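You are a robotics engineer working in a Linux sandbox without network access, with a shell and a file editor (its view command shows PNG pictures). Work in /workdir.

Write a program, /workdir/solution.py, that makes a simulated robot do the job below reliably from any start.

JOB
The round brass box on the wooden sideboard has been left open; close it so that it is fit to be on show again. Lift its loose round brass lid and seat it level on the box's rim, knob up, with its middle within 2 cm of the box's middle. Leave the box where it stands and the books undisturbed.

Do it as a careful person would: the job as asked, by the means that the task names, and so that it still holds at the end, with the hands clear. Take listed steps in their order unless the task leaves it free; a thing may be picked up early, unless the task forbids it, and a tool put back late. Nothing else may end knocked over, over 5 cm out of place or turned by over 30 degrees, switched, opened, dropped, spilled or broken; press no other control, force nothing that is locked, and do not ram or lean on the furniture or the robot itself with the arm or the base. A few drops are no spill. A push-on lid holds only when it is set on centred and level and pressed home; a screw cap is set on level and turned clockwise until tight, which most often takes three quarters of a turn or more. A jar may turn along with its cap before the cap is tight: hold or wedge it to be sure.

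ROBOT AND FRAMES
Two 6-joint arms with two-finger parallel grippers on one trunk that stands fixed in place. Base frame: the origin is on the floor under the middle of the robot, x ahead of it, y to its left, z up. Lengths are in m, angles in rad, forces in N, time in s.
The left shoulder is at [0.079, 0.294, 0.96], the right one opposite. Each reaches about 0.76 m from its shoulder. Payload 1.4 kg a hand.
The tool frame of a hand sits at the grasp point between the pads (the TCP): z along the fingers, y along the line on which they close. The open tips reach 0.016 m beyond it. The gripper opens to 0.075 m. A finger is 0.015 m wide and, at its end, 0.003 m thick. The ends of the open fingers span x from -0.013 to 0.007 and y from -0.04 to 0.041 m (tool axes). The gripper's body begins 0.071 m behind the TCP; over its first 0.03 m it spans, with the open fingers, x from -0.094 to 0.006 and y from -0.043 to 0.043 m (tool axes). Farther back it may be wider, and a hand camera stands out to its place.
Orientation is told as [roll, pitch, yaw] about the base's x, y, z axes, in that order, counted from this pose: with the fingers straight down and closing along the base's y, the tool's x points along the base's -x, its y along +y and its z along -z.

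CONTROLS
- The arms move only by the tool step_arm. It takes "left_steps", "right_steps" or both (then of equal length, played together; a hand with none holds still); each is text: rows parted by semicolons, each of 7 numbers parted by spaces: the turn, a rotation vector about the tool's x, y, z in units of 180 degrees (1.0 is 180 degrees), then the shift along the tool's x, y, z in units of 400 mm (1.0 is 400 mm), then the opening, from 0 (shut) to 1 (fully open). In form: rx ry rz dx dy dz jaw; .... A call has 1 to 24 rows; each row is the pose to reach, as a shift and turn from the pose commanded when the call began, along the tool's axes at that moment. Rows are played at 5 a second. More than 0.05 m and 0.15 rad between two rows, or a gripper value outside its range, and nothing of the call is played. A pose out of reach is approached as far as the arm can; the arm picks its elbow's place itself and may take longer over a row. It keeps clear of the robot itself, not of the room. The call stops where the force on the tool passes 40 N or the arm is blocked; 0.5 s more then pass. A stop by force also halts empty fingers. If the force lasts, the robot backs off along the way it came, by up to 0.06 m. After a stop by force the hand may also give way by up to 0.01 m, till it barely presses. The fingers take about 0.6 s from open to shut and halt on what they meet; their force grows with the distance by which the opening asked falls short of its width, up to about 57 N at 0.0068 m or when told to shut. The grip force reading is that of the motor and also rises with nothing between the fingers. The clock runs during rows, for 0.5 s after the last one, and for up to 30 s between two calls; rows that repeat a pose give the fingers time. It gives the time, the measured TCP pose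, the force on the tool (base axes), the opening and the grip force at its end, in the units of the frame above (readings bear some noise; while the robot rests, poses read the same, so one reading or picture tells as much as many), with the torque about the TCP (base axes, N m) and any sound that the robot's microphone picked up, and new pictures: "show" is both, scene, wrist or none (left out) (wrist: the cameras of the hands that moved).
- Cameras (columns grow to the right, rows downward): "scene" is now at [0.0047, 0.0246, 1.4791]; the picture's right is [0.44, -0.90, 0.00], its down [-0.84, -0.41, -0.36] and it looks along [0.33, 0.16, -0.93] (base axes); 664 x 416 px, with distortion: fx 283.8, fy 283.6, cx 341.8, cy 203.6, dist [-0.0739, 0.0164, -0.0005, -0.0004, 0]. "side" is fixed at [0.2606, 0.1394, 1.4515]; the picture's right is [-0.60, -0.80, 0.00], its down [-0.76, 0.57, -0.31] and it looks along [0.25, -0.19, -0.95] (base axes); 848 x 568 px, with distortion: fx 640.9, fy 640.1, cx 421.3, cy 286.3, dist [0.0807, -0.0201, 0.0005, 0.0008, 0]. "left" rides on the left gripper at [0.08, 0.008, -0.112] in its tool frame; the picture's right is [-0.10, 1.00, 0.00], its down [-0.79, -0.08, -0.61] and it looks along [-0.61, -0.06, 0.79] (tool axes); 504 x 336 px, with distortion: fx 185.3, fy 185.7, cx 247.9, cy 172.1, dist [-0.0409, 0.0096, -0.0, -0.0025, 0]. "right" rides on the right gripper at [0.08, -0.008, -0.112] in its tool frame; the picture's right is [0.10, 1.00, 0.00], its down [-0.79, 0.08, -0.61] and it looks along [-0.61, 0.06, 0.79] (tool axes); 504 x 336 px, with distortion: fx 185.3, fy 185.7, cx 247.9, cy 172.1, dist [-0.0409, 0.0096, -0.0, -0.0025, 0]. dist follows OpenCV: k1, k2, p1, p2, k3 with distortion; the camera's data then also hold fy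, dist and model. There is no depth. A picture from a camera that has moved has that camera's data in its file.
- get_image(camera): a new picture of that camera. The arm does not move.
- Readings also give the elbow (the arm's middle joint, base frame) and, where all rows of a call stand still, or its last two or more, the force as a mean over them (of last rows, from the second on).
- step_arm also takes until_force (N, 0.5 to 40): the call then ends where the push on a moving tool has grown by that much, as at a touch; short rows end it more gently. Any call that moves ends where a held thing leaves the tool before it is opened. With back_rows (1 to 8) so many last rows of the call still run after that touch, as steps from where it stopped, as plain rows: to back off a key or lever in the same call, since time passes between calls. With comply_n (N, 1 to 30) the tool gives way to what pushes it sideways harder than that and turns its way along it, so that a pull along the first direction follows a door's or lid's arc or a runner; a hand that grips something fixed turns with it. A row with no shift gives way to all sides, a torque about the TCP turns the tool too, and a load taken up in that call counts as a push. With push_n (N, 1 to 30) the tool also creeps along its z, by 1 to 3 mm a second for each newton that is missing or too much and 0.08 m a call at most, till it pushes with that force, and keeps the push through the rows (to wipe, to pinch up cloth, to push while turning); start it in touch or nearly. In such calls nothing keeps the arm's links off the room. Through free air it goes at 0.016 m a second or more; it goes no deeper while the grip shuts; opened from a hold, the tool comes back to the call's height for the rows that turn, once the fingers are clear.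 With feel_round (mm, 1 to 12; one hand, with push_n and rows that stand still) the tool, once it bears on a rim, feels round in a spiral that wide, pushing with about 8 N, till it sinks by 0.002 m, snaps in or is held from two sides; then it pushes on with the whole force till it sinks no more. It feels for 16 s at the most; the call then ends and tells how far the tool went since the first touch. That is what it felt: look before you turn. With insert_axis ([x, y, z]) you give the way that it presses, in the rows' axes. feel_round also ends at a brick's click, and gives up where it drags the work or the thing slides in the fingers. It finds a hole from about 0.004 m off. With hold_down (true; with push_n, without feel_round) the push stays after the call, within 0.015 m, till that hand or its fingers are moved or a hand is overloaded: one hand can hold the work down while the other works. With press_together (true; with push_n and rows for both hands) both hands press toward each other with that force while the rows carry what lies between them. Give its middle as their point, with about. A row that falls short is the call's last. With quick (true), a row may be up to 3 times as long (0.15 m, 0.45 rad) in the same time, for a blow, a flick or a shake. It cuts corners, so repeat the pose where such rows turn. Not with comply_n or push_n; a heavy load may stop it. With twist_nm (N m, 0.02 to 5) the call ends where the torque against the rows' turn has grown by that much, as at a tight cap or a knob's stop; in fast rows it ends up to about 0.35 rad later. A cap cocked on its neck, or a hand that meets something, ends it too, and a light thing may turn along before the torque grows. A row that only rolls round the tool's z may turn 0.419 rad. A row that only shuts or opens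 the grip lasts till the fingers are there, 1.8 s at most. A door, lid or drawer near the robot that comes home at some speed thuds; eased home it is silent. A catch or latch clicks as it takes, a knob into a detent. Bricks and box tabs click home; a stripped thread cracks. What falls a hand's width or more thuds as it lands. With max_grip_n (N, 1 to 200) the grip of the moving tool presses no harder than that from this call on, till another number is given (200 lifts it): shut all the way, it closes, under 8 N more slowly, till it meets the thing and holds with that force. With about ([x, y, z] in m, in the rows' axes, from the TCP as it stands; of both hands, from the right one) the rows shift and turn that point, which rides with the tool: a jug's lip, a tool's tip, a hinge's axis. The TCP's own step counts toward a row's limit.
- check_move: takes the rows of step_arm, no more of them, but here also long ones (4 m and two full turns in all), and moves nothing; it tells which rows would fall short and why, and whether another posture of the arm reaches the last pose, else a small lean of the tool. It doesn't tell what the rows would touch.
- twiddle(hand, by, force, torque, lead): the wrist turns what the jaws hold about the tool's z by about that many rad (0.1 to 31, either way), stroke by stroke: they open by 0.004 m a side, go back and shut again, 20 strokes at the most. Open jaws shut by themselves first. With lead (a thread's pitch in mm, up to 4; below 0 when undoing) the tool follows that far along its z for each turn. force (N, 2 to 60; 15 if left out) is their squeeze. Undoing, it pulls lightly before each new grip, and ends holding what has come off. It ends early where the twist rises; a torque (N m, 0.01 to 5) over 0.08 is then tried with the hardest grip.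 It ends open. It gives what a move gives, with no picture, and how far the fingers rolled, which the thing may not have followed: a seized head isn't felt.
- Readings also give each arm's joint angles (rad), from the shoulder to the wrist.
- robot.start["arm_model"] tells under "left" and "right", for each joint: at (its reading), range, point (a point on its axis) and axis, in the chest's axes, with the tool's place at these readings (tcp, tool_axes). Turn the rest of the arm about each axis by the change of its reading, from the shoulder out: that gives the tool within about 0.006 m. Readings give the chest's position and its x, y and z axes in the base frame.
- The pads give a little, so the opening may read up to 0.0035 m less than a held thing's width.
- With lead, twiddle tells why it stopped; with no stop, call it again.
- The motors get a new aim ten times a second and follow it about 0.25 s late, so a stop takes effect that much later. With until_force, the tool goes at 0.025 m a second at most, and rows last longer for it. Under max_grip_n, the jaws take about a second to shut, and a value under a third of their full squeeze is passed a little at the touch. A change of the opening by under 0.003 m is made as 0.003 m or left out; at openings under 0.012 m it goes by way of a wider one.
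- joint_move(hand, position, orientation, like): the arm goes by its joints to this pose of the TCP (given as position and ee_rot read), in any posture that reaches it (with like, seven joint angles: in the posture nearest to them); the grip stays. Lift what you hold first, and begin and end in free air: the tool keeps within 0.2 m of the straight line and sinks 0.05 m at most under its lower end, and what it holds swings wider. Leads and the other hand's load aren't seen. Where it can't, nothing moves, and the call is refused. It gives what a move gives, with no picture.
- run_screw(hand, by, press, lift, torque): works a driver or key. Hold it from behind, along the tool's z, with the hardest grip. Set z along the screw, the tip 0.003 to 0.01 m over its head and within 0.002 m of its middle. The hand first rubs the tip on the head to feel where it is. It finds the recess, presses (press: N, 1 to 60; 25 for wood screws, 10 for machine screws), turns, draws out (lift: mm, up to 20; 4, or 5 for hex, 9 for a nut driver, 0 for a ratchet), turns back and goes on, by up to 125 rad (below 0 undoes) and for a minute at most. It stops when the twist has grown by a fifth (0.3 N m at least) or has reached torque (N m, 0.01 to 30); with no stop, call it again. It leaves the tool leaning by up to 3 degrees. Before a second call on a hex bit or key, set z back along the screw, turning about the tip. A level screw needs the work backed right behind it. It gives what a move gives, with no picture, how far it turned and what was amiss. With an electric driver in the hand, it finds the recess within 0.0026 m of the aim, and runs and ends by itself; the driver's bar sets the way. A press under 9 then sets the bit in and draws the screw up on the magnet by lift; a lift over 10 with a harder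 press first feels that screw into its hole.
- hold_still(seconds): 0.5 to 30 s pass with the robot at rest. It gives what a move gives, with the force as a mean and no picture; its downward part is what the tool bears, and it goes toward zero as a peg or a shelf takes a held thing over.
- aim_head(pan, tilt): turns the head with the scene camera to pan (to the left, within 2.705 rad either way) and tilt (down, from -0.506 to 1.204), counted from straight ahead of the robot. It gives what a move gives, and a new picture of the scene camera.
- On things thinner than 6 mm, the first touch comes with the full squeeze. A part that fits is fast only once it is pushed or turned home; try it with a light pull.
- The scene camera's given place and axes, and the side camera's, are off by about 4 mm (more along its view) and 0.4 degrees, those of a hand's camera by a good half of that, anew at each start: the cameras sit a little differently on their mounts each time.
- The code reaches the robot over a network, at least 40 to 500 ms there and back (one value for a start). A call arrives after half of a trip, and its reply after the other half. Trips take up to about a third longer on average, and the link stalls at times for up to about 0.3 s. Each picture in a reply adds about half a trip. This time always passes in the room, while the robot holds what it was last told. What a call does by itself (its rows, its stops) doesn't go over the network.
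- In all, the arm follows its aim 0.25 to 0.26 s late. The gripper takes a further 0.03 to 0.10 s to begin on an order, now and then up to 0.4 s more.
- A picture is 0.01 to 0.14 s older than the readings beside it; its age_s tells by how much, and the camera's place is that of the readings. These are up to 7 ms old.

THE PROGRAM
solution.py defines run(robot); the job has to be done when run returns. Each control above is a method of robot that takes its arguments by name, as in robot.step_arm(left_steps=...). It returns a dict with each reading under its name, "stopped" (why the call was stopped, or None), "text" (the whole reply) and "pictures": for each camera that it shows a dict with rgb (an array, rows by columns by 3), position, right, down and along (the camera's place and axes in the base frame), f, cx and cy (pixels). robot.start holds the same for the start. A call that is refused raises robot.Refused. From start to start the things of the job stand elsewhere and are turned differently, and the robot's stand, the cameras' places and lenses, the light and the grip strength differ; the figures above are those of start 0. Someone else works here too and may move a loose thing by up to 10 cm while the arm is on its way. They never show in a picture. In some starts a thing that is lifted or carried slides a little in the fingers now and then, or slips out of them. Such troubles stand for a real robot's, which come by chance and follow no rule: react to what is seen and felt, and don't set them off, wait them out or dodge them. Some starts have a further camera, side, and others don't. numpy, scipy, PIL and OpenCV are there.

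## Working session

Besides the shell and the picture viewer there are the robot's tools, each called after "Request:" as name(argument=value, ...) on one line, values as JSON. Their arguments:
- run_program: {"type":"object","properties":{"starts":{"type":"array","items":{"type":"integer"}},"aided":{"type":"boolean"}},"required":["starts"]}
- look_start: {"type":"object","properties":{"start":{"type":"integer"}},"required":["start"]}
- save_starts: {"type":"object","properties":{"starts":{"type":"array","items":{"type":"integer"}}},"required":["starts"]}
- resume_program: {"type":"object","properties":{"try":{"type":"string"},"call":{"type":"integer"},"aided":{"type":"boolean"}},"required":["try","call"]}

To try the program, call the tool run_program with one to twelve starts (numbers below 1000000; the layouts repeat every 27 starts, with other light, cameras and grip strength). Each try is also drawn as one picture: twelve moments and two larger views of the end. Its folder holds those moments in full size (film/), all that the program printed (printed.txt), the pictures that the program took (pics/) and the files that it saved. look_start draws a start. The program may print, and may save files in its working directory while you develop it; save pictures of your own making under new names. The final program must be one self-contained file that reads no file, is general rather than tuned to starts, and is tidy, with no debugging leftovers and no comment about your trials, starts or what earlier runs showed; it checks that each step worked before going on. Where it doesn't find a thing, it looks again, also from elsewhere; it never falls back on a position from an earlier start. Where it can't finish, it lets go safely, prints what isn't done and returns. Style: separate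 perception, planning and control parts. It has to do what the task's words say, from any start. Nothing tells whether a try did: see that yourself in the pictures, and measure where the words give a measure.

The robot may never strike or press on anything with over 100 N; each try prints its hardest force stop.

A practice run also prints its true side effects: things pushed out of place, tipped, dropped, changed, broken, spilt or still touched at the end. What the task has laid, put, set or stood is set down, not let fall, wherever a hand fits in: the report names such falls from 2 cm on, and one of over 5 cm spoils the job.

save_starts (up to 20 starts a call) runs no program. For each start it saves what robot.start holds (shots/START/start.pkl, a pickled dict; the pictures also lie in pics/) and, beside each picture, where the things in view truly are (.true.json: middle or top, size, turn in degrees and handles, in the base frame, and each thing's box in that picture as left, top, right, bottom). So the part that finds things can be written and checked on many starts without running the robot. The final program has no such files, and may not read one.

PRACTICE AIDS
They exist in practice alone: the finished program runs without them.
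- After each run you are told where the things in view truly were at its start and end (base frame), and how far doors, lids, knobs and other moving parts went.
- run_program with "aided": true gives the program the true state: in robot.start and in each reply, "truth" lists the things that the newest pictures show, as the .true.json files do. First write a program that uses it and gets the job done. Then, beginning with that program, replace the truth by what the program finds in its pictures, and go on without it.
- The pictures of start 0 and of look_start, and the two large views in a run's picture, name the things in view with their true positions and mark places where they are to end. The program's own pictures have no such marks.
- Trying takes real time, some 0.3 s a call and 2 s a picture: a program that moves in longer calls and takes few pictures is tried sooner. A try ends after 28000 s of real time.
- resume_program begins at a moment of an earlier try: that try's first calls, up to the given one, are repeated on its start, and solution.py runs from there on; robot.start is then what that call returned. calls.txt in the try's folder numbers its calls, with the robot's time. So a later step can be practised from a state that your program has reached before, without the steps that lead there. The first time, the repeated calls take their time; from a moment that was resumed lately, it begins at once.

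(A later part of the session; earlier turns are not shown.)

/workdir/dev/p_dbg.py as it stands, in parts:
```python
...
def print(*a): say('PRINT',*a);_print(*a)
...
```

Request:
run_program(starts=[312,313,314,315,316,317,318,319,320,321,322,323])

```text
start 312: the program ran to its end; ended at 136 s after 60 calls; force stops 0; side effects: none; picture: runs/041_start312/film.png
truly, at the start (base frame, m): brass lid middle [0.488, 0.206, 0.58], turned 25.0 degrees; round brass box middle [0.569, -0.056, 0.582], turned -41.0 degrees; Paper book middle [0.234, 0.395, 0.626], turned -48.0 degrees; Quiet Rooms book middle [0.269, 0.388, 0.601], turned -39.0 degrees; Ferns book middle [0.231, 0.42, 0.651], turned -43.0 degrees; Stone book middle [0.284, 0.388, 0.574], turned -45.0 degrees; far top sideboard drawer middle [0.366, 0.284, 0.426], slid to 0.0 (shut 0.0, open 0.3)
truly, at the end (base frame, m): brass lid middle [0.569, -0.057, 0.62], turned 0.0 degrees; round brass box middle [0.569, -0.056, 0.582], turned -41.0 degrees; Ferns book middle [0.231, 0.42, 0.651], turned -43.0 degrees; Paper book middle [0.234, 0.395, 0.626], turned -48.0 degrees; Quiet Rooms book middle [0.269, 0.388, 0.601], turned -39.0 degrees; Stone book middle [0.284, 0.388, 0.574], turned -45.0 degrees; far top sideboard drawer middle [0.366, 0.284, 0.426], slid to 0.0 (shut 0.0, open 0.3)
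truly, parts that move: far top sideboard drawer slides from 0 (shut) to 300 (open) mm: 0 at the start, 0 to 0 on the way, 0 at the end; near top sideboard drawer slides from 0 (shut) to 300 (open) mm: 0 at the start, 0 to 0 on the way, 0 at the end; far middle sideboard drawer slides from 0 (shut) to 300 (open) mm: 0 at the start, 0 to 0 on the way, 0 at the end; near middle sideboard drawer slides from 0 (shut) to 300 (open) mm: 0 at the start, 0 to 0 on the way, 0 at the end
Setback: left arm: stopped in row 11 (left hand): the held thing left the tool; the commanded pose is now the measured one.
The box is closed.

start 313: the program ran to its end; ended at 171 s after 79 calls; force stops 0; side effects: none; picture: runs/041_start313/film.png
truly, at the start (base frame, m): brass lid middle [0.54, 0.105, 0.58], turned 104.0 degrees; round brass box middle [0.67, -0.102, 0.582], turned 113.0 degrees; Paper book middle [0.362, 0.362, 0.626], turned -48.0 degrees; Ferns book middle [0.359, 0.387, 0.651], turned -43.0 degrees; Quiet Rooms book middle [0.397, 0.355, 0.601], turned -39.0 degrees; Stone book middle [0.412, 0.355, 0.574], turned -45.0 degrees; far top sideboard drawer middle [0.401, 0.249, 0.426], slid to 0.0 (shut 0.0, open 0.3)
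truly, at the end (base frame, m): brass lid middle [0.668, -0.103, 0.62], turned 73.0 degrees; round brass box middle [0.67, -0.102, 0.582], turned 113.0 degrees; Ferns book middle [0.359, 0.387, 0.651], turned -43.0 degrees; Paper book middle [0.362, 0.362, 0.626], turned -48.0 degrees; Quiet Rooms book middle [0.397, 0.355, 0.601], turned -39.0 degrees; Stone book middle [0.412, 0.355, 0.574], turned -45.0 degrees
truly, parts that move: far top sideboard drawer slides from 0 (shut) to 300 (open) mm: 0 at the start, 0 to 0 on the way, 0 at the end; near top sideboard drawer slides from 0 (shut) to 300 (open) mm: 0 at the start, 0 to 0 on the way, 0 at the end; near middle sideboard drawer slides from 0 (shut) to 300 (open) mm: 0 at the start, 0 to 0 on the way, 0 at the end; far middle sideboard drawer slides from 0 (shut) to 300 (open) mm: 0 at the start, 0 to 0 on the way, 0 at the end
Setback: the lid has moved.
The box is closed.

start 314: the program ran to its end; ended at 246 s after 105 calls; force stops 0; side effects: none; picture: runs/041_start314/film.png
truly, at the start (base frame, m): brass lid middle [0.576, 0.235, 0.58], turned -40.0 degrees; round brass box middle [0.598, -0.024, 0.582], turned -38.0 degrees; Ferns book middle [0.331, 0.43, 0.651], turned -43.0 degrees; Paper book middle [0.334, 0.405, 0.626], turned -48.0 degrees; Quiet Rooms book middle [0.37, 0.398, 0.601], turned -39.0 degrees; Stone book middle [0.384, 0.398, 0.574], turned -45.0 degrees; short blue vase middle [0.072, 0.779, 0.707], turned 45.0 degrees; tall blue vase middle [-0.072, 0.734, 0.757], turned 45.0 degrees
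truly, at the end (base frame, m): brass lid middle [0.597, -0.025, 0.62], turned -95.0 degrees; round brass box middle [0.598, -0.024, 0.582], turned -38.0 degrees; Ferns book middle [0.331, 0.43, 0.651], turned -43.0 degrees; Paper book middle [0.334, 0.405, 0.626], turned -48.0 degrees; Quiet Rooms book middle [0.37, 0.398, 0.601], turned -39.0 degrees; Stone book middle [0.384, 0.398, 0.574], turned -45.0 degrees; far top sideboard drawer middle [0.366, 0.285, 0.426], slid to 0.0 (shut 0.0, open 0.3)
truly, parts that move: far top sideboard drawer slides from 0 (shut) to 300 (open) mm: 0 at the start, 0 to 0 on the way, 0 at the end; near top sideboard drawer slides from 0 (shut) to 300 (open) mm: 0 at the start, 0 to 0 on the way, 0 at the end; far middle sideboard drawer slides from 0 (shut) to 300 (open) mm: 0 at the start, 0 to 0 on the way, 0 at the end; near middle sideboard drawer slides from 0 (shut) to 300 (open) mm: 0 at the start, 0 to 0 on the way, 0 at the end
Setback: left arm: stopped in row 5 (left hand): the held thing left the tool; the commanded pose is now the measured one.
Setback: left arm: stopped in row 8 (left hand): the held thing left the tool; the commanded pose is now the measured one.
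Setback: left arm: stopped in row 6 (left hand): the held thing left the tool; the commanded pose is now the measured one.
The box is closed.

start 315: the program ran to its end; ended at 121 s after 58 calls; force stops 0; side effects: none; picture: runs/041_start315/film.png
truly, at the start (base frame, m): brass lid middle [0.525, 0.112, 0.58], turned 45.0 degrees; round brass box middle [0.652, -0.072, 0.582], turned -140.0 degrees; Ferns book middle [0.32, 0.331, 0.651], turned -43.0 degrees; Paper book middle [0.323, 0.306, 0.626], turned -48.0 degrees; Quiet Rooms book middle [0.359, 0.299, 0.601], turned -39.0 degrees; Stone book middle [0.373, 0.299, 0.574], turned -45.0 degrees
truly, at the end (base frame, m): brass lid middle [0.652, -0.072, 0.62], turned 27.0 degrees; round brass box middle [0.652, -0.072, 0.582], turned -140.0 degrees; Ferns book middle [0.32, 0.331, 0.651], turned -43.0 degrees; Paper book middle [0.323, 0.306, 0.626], turned -48.0 degrees; Quiet Rooms book middle [0.359, 0.299, 0.601], turned -39.0 degrees; Stone book middle [0.373, 0.299, 0.574], turned -45.0 degrees; far top sideboard drawer middle [0.366, 0.284, 0.426], slid to 0.0 (shut 0.0, open 0.3)
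truly, parts that move: far top sideboard drawer slides from 0 (shut) to 300 (open) mm: 0 at the start, 0 to 0 on the way, 0 at the end; near top sideboard drawer slides from 0 (shut) to 300 (open) mm: 0 at the start, 0 to 0 on the way, 0 at the end; near middle sideboard drawer slides from 0 (shut) to 300 (open) mm: 0 at the start, 0 to 0 on the way, 0 at the end; far middle sideboard drawer slides from 0 (shut) to 300 (open) mm: 0 at the start, 0 to 0 on the way, 0 at the end
Setback: right arm: stopped in row 16 (right hand): the held thing left the tool; the commanded pose is now the measured one.
The box is closed.

start 316: the program ran to its end; ended at 136 s after 63 calls; force stops 0; side effects: none; picture: runs/041_start316/film.png
truly, at the start (base frame, m): brass lid middle [0.728, 0.176, 0.58], turned -160.0 degrees; round brass box middle [0.658, -0.116, 0.582], turned -70.0 degrees; Ferns book middle [0.409, 0.367, 0.651], turned -43.0 degrees; Paper book middle [0.413, 0.342, 0.626], turned -48.0 degrees; Quiet Rooms book middle [0.448, 0.335, 0.601], turned -39.0 degrees; Stone book middle [0.463, 0.335, 0.574], turned -45.0 degrees; far top sideboard drawer middle [0.437, 0.214, 0.426], slid to 0.0 (shut 0.0, open 0.3)
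truly, at the end (base frame, m): brass lid middle [0.657, -0.118, 0.62], turned 152.0 degrees; round brass box middle [0.658, -0.116, 0.582], turned -70.0 degrees; Ferns book middle [0.409, 0.367, 0.651], turned -43.0 degrees; Paper book middle [0.413, 0.342, 0.626], turned -48.0 degrees; Quiet Rooms book middle [0.448, 0.335, 0.601], turned -39.0 degrees; Stone book middle [0.463, 0.335, 0.574], turned -45.0 degrees; short blue vase middle [0.143, 0.708, 0.707], turned 45.0 degrees
truly, parts that move: far top sideboard drawer slides from 0 (shut) to 300 (open) mm: 0 at the start, 0 to 0 on the way, 0 at the end; near top sideboard drawer slides from 0 (shut) to 300 (open) mm: 0 at the start, 0 to 0 on the way, 0 at the end; near middle sideboard drawer slides from 0 (shut) to 300 (open) mm: 0 at the start, 0 to 0 on the way, 0 at the end; far middle sideboard drawer slides from 0 (shut) to 300 (open) mm: 0 at the start, 0 to 0 on the way, 0 at the end
The box is closed.

start 317: the program ran to its end; ended at 139 s after 65 calls; force stops 0; side effects: none; picture: runs/041_start317/film.png
truly, at the start (base frame, m): brass lid middle [0.416, 0.214, 0.58], turned -133.0 degrees; round brass box middle [0.587, 0.086, 0.582], turned 113.0 degrees; Quiet Rooms book middle [0.221, 0.437, 0.601], turned -39.0 degrees; Ferns book middle [0.182, 0.469, 0.651], turned -43.0 degrees; Paper book middle [0.185, 0.444, 0.626], turned -48.0 degrees; Stone book middle [0.235, 0.437, 0.574], turned -45.0 degrees; far top sideboard drawer middle [0.366, 0.285, 0.426], slid to 0.0 (shut 0.0, open 0.3)
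truly, at the end (base frame, m): brass lid middle [0.586, 0.086, 0.62], turned -154.0 degrees; round brass box middle [0.587, 0.086, 0.582], turned 113.0 degrees; Ferns book middle [0.182, 0.469, 0.651], turned -43.0 degrees; Paper book middle [0.185, 0.444, 0.626], turned -48.0 degrees; Quiet Rooms book middle [0.221, 0.437, 0.601], turned -39.0 degrees; Stone book middle [0.235, 0.437, 0.574], turned -45.0 degrees; far top sideboard drawer middle [0.366, 0.285, 0.426], slid to 0.0 (shut 0.0, open 0.3)
truly, parts that move: far top sideboard drawer slides from 0 (shut) to 300 (open) mm: 0 at the start, 0 to 0 on the way, 0 at the end; near top sideboard drawer slides from 0 (shut) to 300 (open) mm: 0 at the start, 0 to 0 on the way, 0 at the end; far middle sideboard drawer slides from 0 (shut) to 300 (open) mm: 0 at the start, 0 to 0 on the way, 0 at the end; near middle sideboard drawer slides from 0 (shut) to 300 (open) mm: 0 at the start, 0 to 0 on the way, 0 at the end
Setback: left arm: stopped in row 5 (left hand): the held thing left the tool; the commanded pose is now the measured one.
The box is closed.

start 318: the program ran to its end; ended at 89 s after 41 calls; force stops 0; side effects: none; picture: runs/041_start318/film.png
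truly, at the start (base frame, m): brass lid middle [0.361, 0.205, 0.58], turned -49.0 degrees; round brass box middle [0.572, 0.006, 0.582], turned -105.0 degrees; Quiet Rooms book middle [0.219, 0.438, 0.601], turned -39.0 degrees; Paper book middle [0.184, 0.445, 0.626], turned -48.0 degrees; Ferns book middle [0.18, 0.47, 0.651], turned -43.0 degrees; Stone book middle [0.233, 0.438, 0.574], turned -45.0 degrees; far top sideboard drawer middle [0.366, 0.285, 0.426], slid to 0.0 (shut 0.0, open 0.3)
truly, at the end (base frame, m): brass lid middle [0.571, 0.004, 0.62], turned -78.0 degrees; round brass box middle [0.572, 0.006, 0.582], turned -105.0 degrees; Ferns book middle [0.18, 0.47, 0.651], turned -43.0 degrees; Paper book middle [0.184, 0.445, 0.626], turned -48.0 degrees; Quiet Rooms book middle [0.219, 0.438, 0.601], turned -39.0 degrees; Stone book middle [0.233, 0.438, 0.574], turned -45.0 degrees; far top sideboard drawer middle [0.366, 0.285, 0.426], slid to 0.0 (shut 0.0, open 0.3)
truly, parts that move: far top sideboard drawer slides from 0 (shut) to 300 (open) mm: 0 at the start, 0 to 0 on the way, 0 at the end; near top sideboard drawer slides from 0 (shut) to 300 (open) mm: 0 at the start, 0 to 0 on the way, 0 at the end; far middle sideboard drawer slides from 0 (shut) to 300 (open) mm: 0 at the start, 0 to 0 on the way, 0 at the end; near middle sideboard drawer slides from 0 (shut) to 300 (open) mm: 0 at the start, 0 to 0 on the way, 0 at the end
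The box is closed.

start 319: the program ran to its end; ended at 81 s after 39 calls; force stops 0; side effects: none; picture: runs/041_start319/film.png
truly, at the start (base frame, m): brass lid middle [0.507, 0.266, 0.58], turned -137.0 degrees; round brass box middle [0.584, 0.041, 0.582], turned -149.0 degrees; Ferns book middle [0.218, 0.433, 0.651], turned -43.0 degrees; Paper book middle [0.221, 0.408, 0.626], turned -48.0 degrees; Quiet Rooms book middle [0.257, 0.401, 0.601], turned -39.0 degrees; Stone book middle [0.271, 0.401, 0.574], turned -45.0 degrees; far top sideboard drawer middle [0.401, 0.249, 0.426], slid to 0.0 (shut 0.0, open 0.3)
truly, at the end (base frame, m): brass lid middle [0.582, 0.041, 0.62], turned -168.0 degrees; round brass box middle [0.584, 0.041, 0.582], turned -149.0 degrees; Ferns book middle [0.218, 0.433, 0.651], turned -43.0 degrees; Paper book middle [0.221, 0.408, 0.626], turned -48.0 degrees; Quiet Rooms book middle [0.257, 0.401, 0.601], turned -39.0 degrees; Stone book middle [0.271, 0.401, 0.574], turned -45.0 degrees
truly, parts that move: far top sideboard drawer slides from 0 (shut) to 300 (open) mm: 0 at the start, 0 to 0 on the way, 0 at the end; near top sideboard drawer slides from 0 (shut) to 300 (open) mm: 0 at the start, 0 to 0 on the way, 0 at the end; far middle sideboard drawer slides from 0 (shut) to 300 (open) mm: 0 at the start, 0 to 0 on the way, 0 at the end; near middle sideboard drawer slides from 0 (shut) to 300 (open) mm: 0 at the start, 0 to 0 on the way, 0 at the end
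The box is closed.

start 320: the program ran to its end; ended at 117 s after 52 calls; force stops 0; side effects: none; picture: runs/041_start320/film.png
truly, at the start (base frame, m): brass lid middle [0.602, 0.104, 0.58], turned 52.0 degrees; round brass box middle [0.709, -0.081, 0.582], turned 138.0 degrees; Ferns book middle [0.318, 0.332, 0.651], turned -43.0 degrees; Paper book middle [0.322, 0.308, 0.626], turned -48.0 degrees; Quiet Rooms book middle [0.357, 0.3, 0.601], turned -39.0 degrees; Stone book middle [0.371, 0.3, 0.574], turned -45.0 degrees; far top sideboard drawer middle [0.437, 0.214, 0.426], slid to 0.0 (shut 0.0, open 0.3)
truly, at the end (base frame, m): brass lid middle [0.709, -0.081, 0.62], turned 27.0 degrees; round brass box middle [0.709, -0.081, 0.582], turned 138.0 degrees; Ferns book middle [0.318, 0.332, 0.651], turned -43.0 degrees; Paper book middle [0.322, 0.308, 0.626], turned -48.0 degrees; Quiet Rooms book middle [0.357, 0.3, 0.601], turned -39.0 degrees; Stone book middle [0.371, 0.3, 0.574], turned -45.0 degrees; short blue vase middle [0.143, 0.708, 0.707], turned 45.0 degrees
truly, parts that move: far top sideboard drawer slides from 0 (shut) to 300 (open) mm: 0 at the start, 0 to 0 on the way, 0 at the end; near top sideboard drawer slides from 0 (shut) to 300 (open) mm: 0 at the start, 0 to 0 on the way, 0 at the end; far middle sideboard drawer slides from 0 (shut) to 300 (open) mm: 0 at the start, 0 to 0 on the way, 0 at the end; near middle sideboard drawer slides from 0 (shut) to 300 (open) mm: 0 at the start, 0 to 0 on the way, 0 at the end
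Setback: the lid has moved.
The box is closed.

start 321: the program ran to its end; ended at 77 s after 35 calls; force stops 0; side effects: none; picture: runs/041_start321/film.png
truly, at the start (base frame, m): brass lid middle [0.433, 0.348, 0.58], turned -133.0 degrees; round brass box middle [0.537, 0.12, 0.582], turned 174.0 degrees; Ferns book middle [0.153, 0.497, 0.651], turned -43.0 degrees; Paper book middle [0.157, 0.472, 0.626], turned -48.0 degrees; Quiet Rooms book middle [0.192, 0.465, 0.601], turned -39.0 degrees; Stone book middle [0.206, 0.465, 0.574], turned -45.0 degrees
truly, at the end (base frame, m): brass lid middle [0.534, 0.12, 0.62], turned -161.0 degrees; round brass box middle [0.537, 0.12, 0.582], turned 173.0 degrees; Ferns book middle [0.153, 0.497, 0.651], turned -43.0 degrees; Paper book middle [0.157, 0.472, 0.626], turned -48.0 degrees; Quiet Rooms book middle [0.192, 0.465, 0.601], turned -39.0 degrees; Stone book middle [0.206, 0.465, 0.574], turned -45.0 degrees; far top sideboard drawer middle [0.366, 0.285, 0.426], slid to 0.0 (shut 0.0, open 0.3)
truly, parts that move: far top sideboard drawer slides from 0 (shut) to 300 (open) mm: 0 at the start, 0 to 0 on the way, 0 at the end; near top sideboard drawer slides from 0 (shut) to 300 (open) mm: 0 at the start, 0 to 0 on the way, 0 at the end; far middle sideboard drawer slides from 0 (shut) to 300 (open) mm: 0 at the start, 0 to 0 on the way, 0 at the end; near middle sideboard drawer slides from 0 (shut) to 300 (open) mm: 0 at the start, 0 to 0 on the way, 0 at the end
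The box is closed.

start 322: the program ran to its end; ended at 229 s after 82 calls; force stops 0; side effects: none; picture: runs/041_start322/film.png
truly, at the start (base frame, m): brass lid middle [0.556, 0.154, 0.58], turned -24.0 degrees; round brass box middle [0.709, -0.029, 0.582], turned -62.0 degrees; Paper book middle [0.349, 0.419, 0.626], turned -48.0 degrees; Ferns book middle [0.345, 0.444, 0.651], turned -43.0 degrees; Quiet Rooms book middle [0.384, 0.412, 0.601], turned -39.0 degrees; Stone book middle [0.398, 0.412, 0.574], turned -45.0 degrees; far top sideboard drawer middle [0.401, 0.32, 0.426], slid to 0.0 (shut 0.0, open 0.3)
truly, at the end (base frame, m): brass lid middle [0.708, -0.03, 0.62], turned -48.0 degrees; round brass box middle [0.709, -0.029, 0.582], turned -62.0 degrees; Ferns book middle [0.345, 0.444, 0.651], turned -43.0 degrees; Paper book middle [0.349, 0.419, 0.626], turned -48.0 degrees; Quiet Rooms book middle [0.384, 0.412, 0.601], turned -39.0 degrees; Stone book middle [0.398, 0.412, 0.574], turned -45.0 degrees; far top sideboard drawer middle [0.401, 0.32, 0.426], slid to 0.0 (shut 0.0, open 0.3)
truly, parts that move: far top sideboard drawer slides from 0 (shut) to 300 (open) mm: 0 at the start, 0 to 0 on the way, 0 at the end; near top sideboard drawer slides from 0 (shut) to 300 (open) mm: 0 at the start, 0 to 0 on the way, 0 at the end; near middle sideboard drawer slides from 0 (shut) to 300 (open) mm: 0 at the start, 0 to 0 on the way, 0 at the end; far middle sideboard drawer slides from 0 (shut) to 300 (open) mm: 0 at the start, 0 to 0 on the way, 0 at the end
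Setback: the lid has moved.
The box is closed.

start 323: the program ran to its end; ended at 87 s after 39 calls; force stops 0; side effects: none; picture: runs/041_start323/film.png
truly, at the start (base frame, m): brass lid middle [0.554, 0.232, 0.58], turned -54.0 degrees; round brass box middle [0.626, -0.02, 0.582], turned -152.0 degrees; Ferns book middle [0.254, 0.397, 0.651], turned -43.0 degrees; Paper book middle [0.257, 0.372, 0.626], turned -48.0 degrees; Quiet Rooms book middle [0.293, 0.365, 0.601], turned -39.0 degrees; Stone book middle [0.307, 0.365, 0.574], turned -45.0 degrees
truly, at the end (base frame, m): brass lid middle [0.629, -0.021, 0.62], turned -96.0 degrees; round brass box middle [0.627, -0.02, 0.582], turned -152.0 degrees; Ferns book middle [0.254, 0.397, 0.651], turned -43.0 degrees; Paper book middle [0.257, 0.372, 0.626], turned -48.0 degrees; Quiet Rooms book middle [0.293, 0.365, 0.601], turned -39.0 degrees; Stone book middle [0.307, 0.365, 0.574], turned -45.0 degrees
truly, parts that move: near top sideboard drawer slides from 0 (shut) to 300 (open) mm: 0 at the start, 0 to 0 on the way, 0 at the end; far top sideboard drawer slides from 0 (shut) to 300 (open) mm: 0 at the start, 0 to 0 on the way, 0 at the end; far middle sideboard drawer slides from 0 (shut) to 300 (open) mm: 0 at the start, 0 to 0 on the way, 0 at the end; near middle sideboard drawer slides from 0 (shut) to 300 (open) mm: 0 at the start, 0 to 0 on the way, 0 at the end
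The box is closed.
```

Request:
run_program(starts=[324,325,326])

```text
start 324: the program ran to its end; ended at 81 s after 40 calls; force stops 0; side effects: none; picture: runs/042_start324/film.png
truly, at the start (base frame, m): brass lid middle [0.462, 0.09, 0.58], turned 147.0 degrees; round brass box middle [0.622, -0.093, 0.582], turned 154.0 degrees; Quiet Rooms book middle [0.317, 0.341, 0.601], turned -39.0 degrees; Paper book middle [0.282, 0.348, 0.626], turned -48.0 degrees; Ferns book middle [0.278, 0.373, 0.651], turned -43.0 degrees; Stone book middle [0.331, 0.341, 0.574], turned -45.0 degrees; far top sideboard drawer middle [0.401, 0.249, 0.426], slid to 0.0 (shut 0.0, open 0.3)
truly, at the end (base frame, m): brass lid middle [0.621, -0.093, 0.62], turned 123.0 degrees; round brass box middle [0.622, -0.093, 0.582], turned 154.0 degrees; Ferns book middle [0.278, 0.373, 0.651], turned -43.0 degrees; Paper book middle [0.282, 0.348, 0.626], turned -48.0 degrees; Quiet Rooms book middle [0.317, 0.341, 0.601], turned -39.0 degrees; Stone book middle [0.331, 0.341, 0.574], turned -45.0 degrees
truly, parts that move: far top sideboard drawer slides from 0 (shut) to 300 (open) mm: 0 at the start, 0 to 0 on the way, 0 at the end; near top sideboard drawer slides from 0 (shut) to 300 (open) mm: 0 at the start, 0 to 0 on the way, 0 at the end; far middle sideboard drawer slides from 0 (shut) to 300 (open) mm: 0 at the start, 0 to 0 on the way, 0 at the end; near middle sideboard drawer slides from 0 (shut) to 300 (open) mm: 0 at the start, 0 to 0 on the way, 0 at the end
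The box is closed.

start 325: the program ran to its end; ended at 83 s after 40 calls; force stops 0; side effects: none; picture: runs/042_start325/film.png
truly, at the start (base frame, m): brass lid middle [0.419, 0.264, 0.58], turned 131.0 degrees; round brass box middle [0.652, 0.124, 0.582], turned -84.0 degrees; Quiet Rooms book middle [0.226, 0.431, 0.601], turned -39.0 degrees; Ferns book middle [0.187, 0.463, 0.651], turned -43.0 degrees; Paper book middle [0.191, 0.438, 0.626], turned -48.0 degrees; Stone book middle [0.241, 0.431, 0.574], turned -45.0 degrees; far top sideboard drawer middle [0.366, 0.284, 0.426], slid to 0.0 (shut 0.0, open 0.3)
truly, at the end (base frame, m): brass lid middle [0.653, 0.125, 0.62], turned 97.0 degrees; round brass box middle [0.652, 0.124, 0.582], turned -84.0 degrees; Ferns book middle [0.187, 0.463, 0.651], turned -43.0 degrees; Paper book middle [0.191, 0.438, 0.626], turned -48.0 degrees; Quiet Rooms book middle [0.226, 0.431, 0.601], turned -39.0 degrees; Stone book middle [0.241, 0.431, 0.574], turned -45.0 degrees; far top sideboard drawer middle [0.366, 0.284, 0.426], slid to 0.0 (shut 0.0, open 0.3)
truly, parts that move: far top sideboard drawer slides from 0 (shut) to 300 (open) mm: 0 at the start, 0 to 0 on the way, 0 at the end; near top sideboard drawer slides from 0 (shut) to 300 (open) mm: 0 at the start, 0 to 0 on the way, 0 at the end; far middle sideboard drawer slides from 0 (shut) to 300 (open) mm: 0 at the start, 0 to 0 on the way, 0 at the end; near middle sideboard drawer slides from 0 (shut) to 300 (open) mm: 0 at the start, 0 to 0 on the way, 0 at the end
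The box is closed.

start 326: the program ran to its end; ended at 95 s after 36 calls; force stops 0; side effects: none; picture: runs/042_start326/film.png
truly, at the start (base frame, m): brass lid middle [0.47, 0.166, 0.58], turned 45.0 degrees; round brass box middle [0.694, -0.036, 0.582], turned 14.0 degrees; Ferns book middle [0.265, 0.385, 0.651], turned -43.0 degrees; Paper book middle [0.269, 0.361, 0.626], turned -48.0 degrees; Quiet Rooms book middle [0.304, 0.353, 0.601], turned -39.0 degrees; Stone book middle [0.318, 0.353, 0.574], turned -45.0 degrees; far top sideboard drawer middle [0.401, 0.249, 0.426], slid to 0.0 (shut 0.0, open 0.3)
truly, at the end (base frame, m): brass lid middle [0.695, -0.036, 0.62], turned 19.0 degrees; round brass box middle [0.694, -0.036, 0.582], turned 14.0 degrees; Ferns book middle [0.265, 0.385, 0.651], turned -43.0 degrees; Paper book middle [0.269, 0.361, 0.626], turned -48.0 degrees; Quiet Rooms book middle [0.304, 0.353, 0.601], turned -39.0 degrees; Stone book middle [0.318, 0.353, 0.574], turned -45.0 degrees
truly, parts that move: far top sideboard drawer slides from 0 (shut) to 300 (open) mm: 0 at the start, 0 to 0 on the way, 0 at the end; near top sideboard drawer slides from 0 (shut) to 300 (open) mm: 0 at the start, 0 to 0 on the way, 0 at the end; far middle sideboard drawer slides from 0 (shut) to 300 (open) mm: 0 at the start, 0 to 0 on the way, 0 at the end; near middle sideboard drawer slides from 0 (shut) to 300 (open) mm: 0 at the start, 0 to 0 on the way, 0 at the end
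The box is closed.
```

View /workdir/runs/041_start314/film.png

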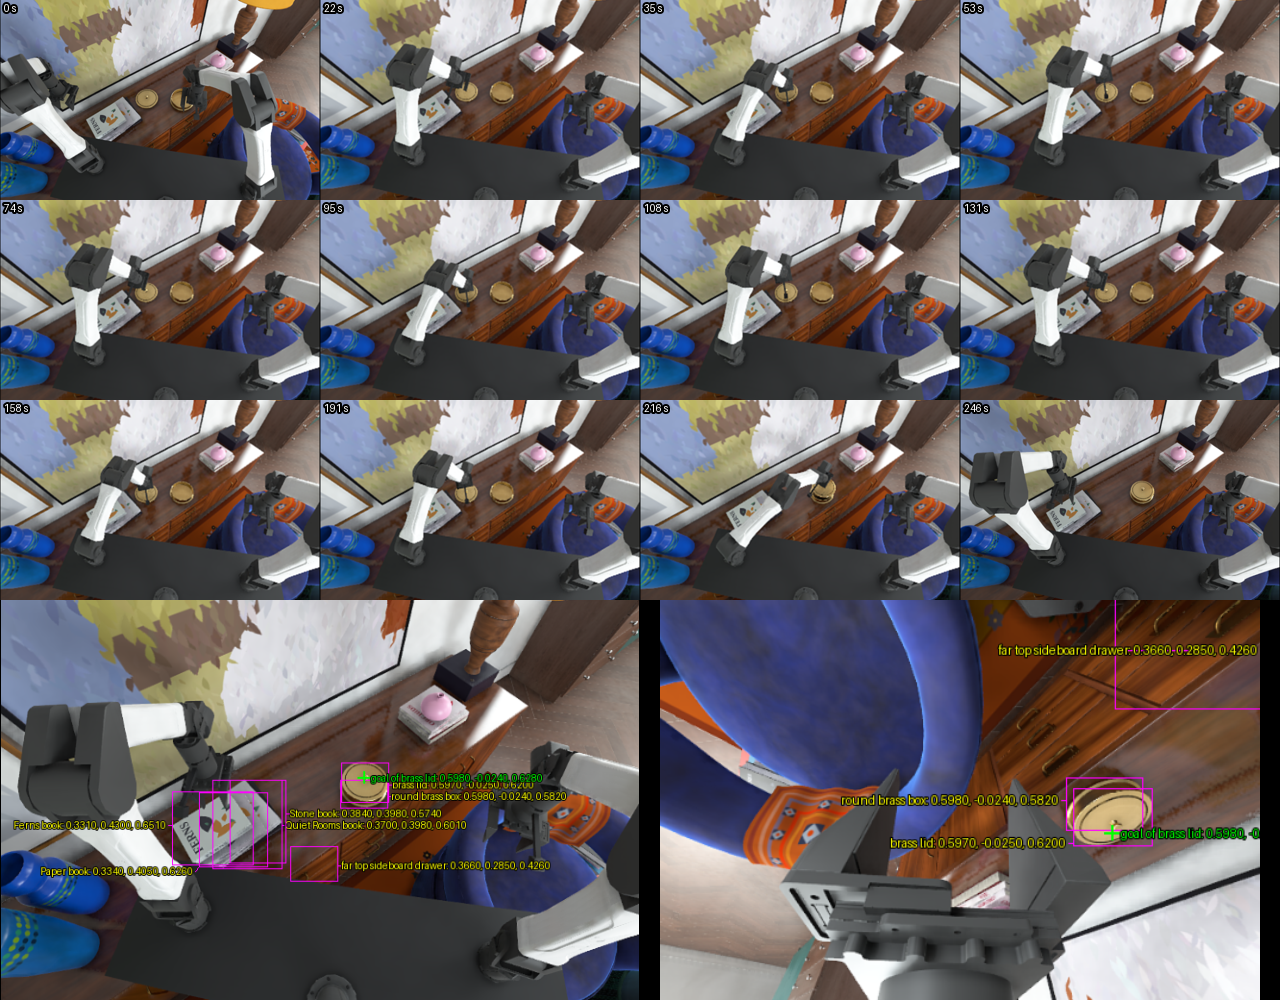

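```bash
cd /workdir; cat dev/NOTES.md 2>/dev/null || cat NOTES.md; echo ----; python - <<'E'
import json,glob
f=sorted(glob.glob('shots/0/pics/*scene*.true.json') or glob.glob('shots/*0/pics/*scene*.true.json'))[0]
d=json.load(open(f))
L=d if isinstance(d,list) else d.get('things',d)
for t in L:
    if 'brass' in json.dumps(t): print(t)
E
echo ----; for d in runs/04[012]_start*; do echo "$d: slips $(grep -c 'left the tool' $d/printed.txt) moved $(grep -c 'has moved' $d/printed.txt) other $(grep -v -e 'left the tool' -e 'has moved' -e 'The box is closed' $d/printed.txt | grep -c .) closed $(grep -c 'The box is closed' $d/printed.txt)"; done; echo ----; grep -n -i -E 'start [0-9]|trial|debug|truth|open\(|pickle|imwrite|earlier run|TODO' solution.py; md5sum solution.py
```

```text
----
{'name': 'brass lid', 'centre': [0.462, 0.09, 0.58], 'size': [0.166, 0.166, 0.041], 'yaw': 147.0, 'tilt': 0, 'foot_top_z': [0.56, 0.601], 'box': [359, 162, 405, 205]}
{'name': 'round brass box', 'centre': [0.622, -0.093, 0.582], 'size': [0.172, 0.168, 0.045], 'yaw': 154.0, 'tilt': 0, 'foot_top_z': [0.56, 0.605], 'box': [422, 143, 469, 188]}
----
runs/040_start300: slips 0 moved 0 other 0 closed 1
runs/040_start301: slips 0 moved 0 other 0 closed 1
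runs/040_start302: slips 1 moved 0 other 0 closed 1
runs/040_start303: slips 0 moved 0 other 0 closed 1
runs/040_start304: slips 2 moved 0 other 0 closed 1
runs/040_start305: slips 0 moved 0 other 0 closed 1
runs/040_start306: slips 0 moved 0 other 0 closed 1
runs/040_start307: slips 0 moved 0 other 0 closed 1
runs/040_start308: slips 0 moved 0 other 0 closed 1
runs/040_start309: slips 0 moved 0 other 0 closed 1
runs/040_start310: slips 0 moved 0 other 0 closed 1
runs/040_start311: slips 0 moved 0 other 0 closed 1
runs/041_start312: slips 1 moved 0 other 0 closed 1
runs/041_start313: slips 0 moved 1 other 0 closed 1
runs/041_start314: slips 3 moved 0 other 0 closed 1
runs/041_start315: slips 1 moved 0 other 0 closed 1
runs/041_start316: slips 0 moved 0 other 0 closed 1
runs/041_start317: slips 1 moved 0 other 0 closed 1
runs/041_start318: slips 0 moved 0 other 0 closed 1
runs/041_start319: slips 0 moved 0 other 0 closed 1
runs/041_start320: slips 0 moved 1 other 0 closed 1
runs/041_start321: slips 0 moved 0 other 0 closed 1
runs/041_start322: slips 0 moved 1 other 0 closed 1
runs/041_start323: slips 0 moved 0 other 0 closed 1
runs/042_start324: slips 0 moved 0 other 0 closed 1
runs/042_start325: slips 0 moved 0 other 0 closed 1
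runs/042_start326: slips 0 moved 0 other 0 closed 1
----
2bf3ffefdb10a4c21f3be4545ac10c83  solution.py
```

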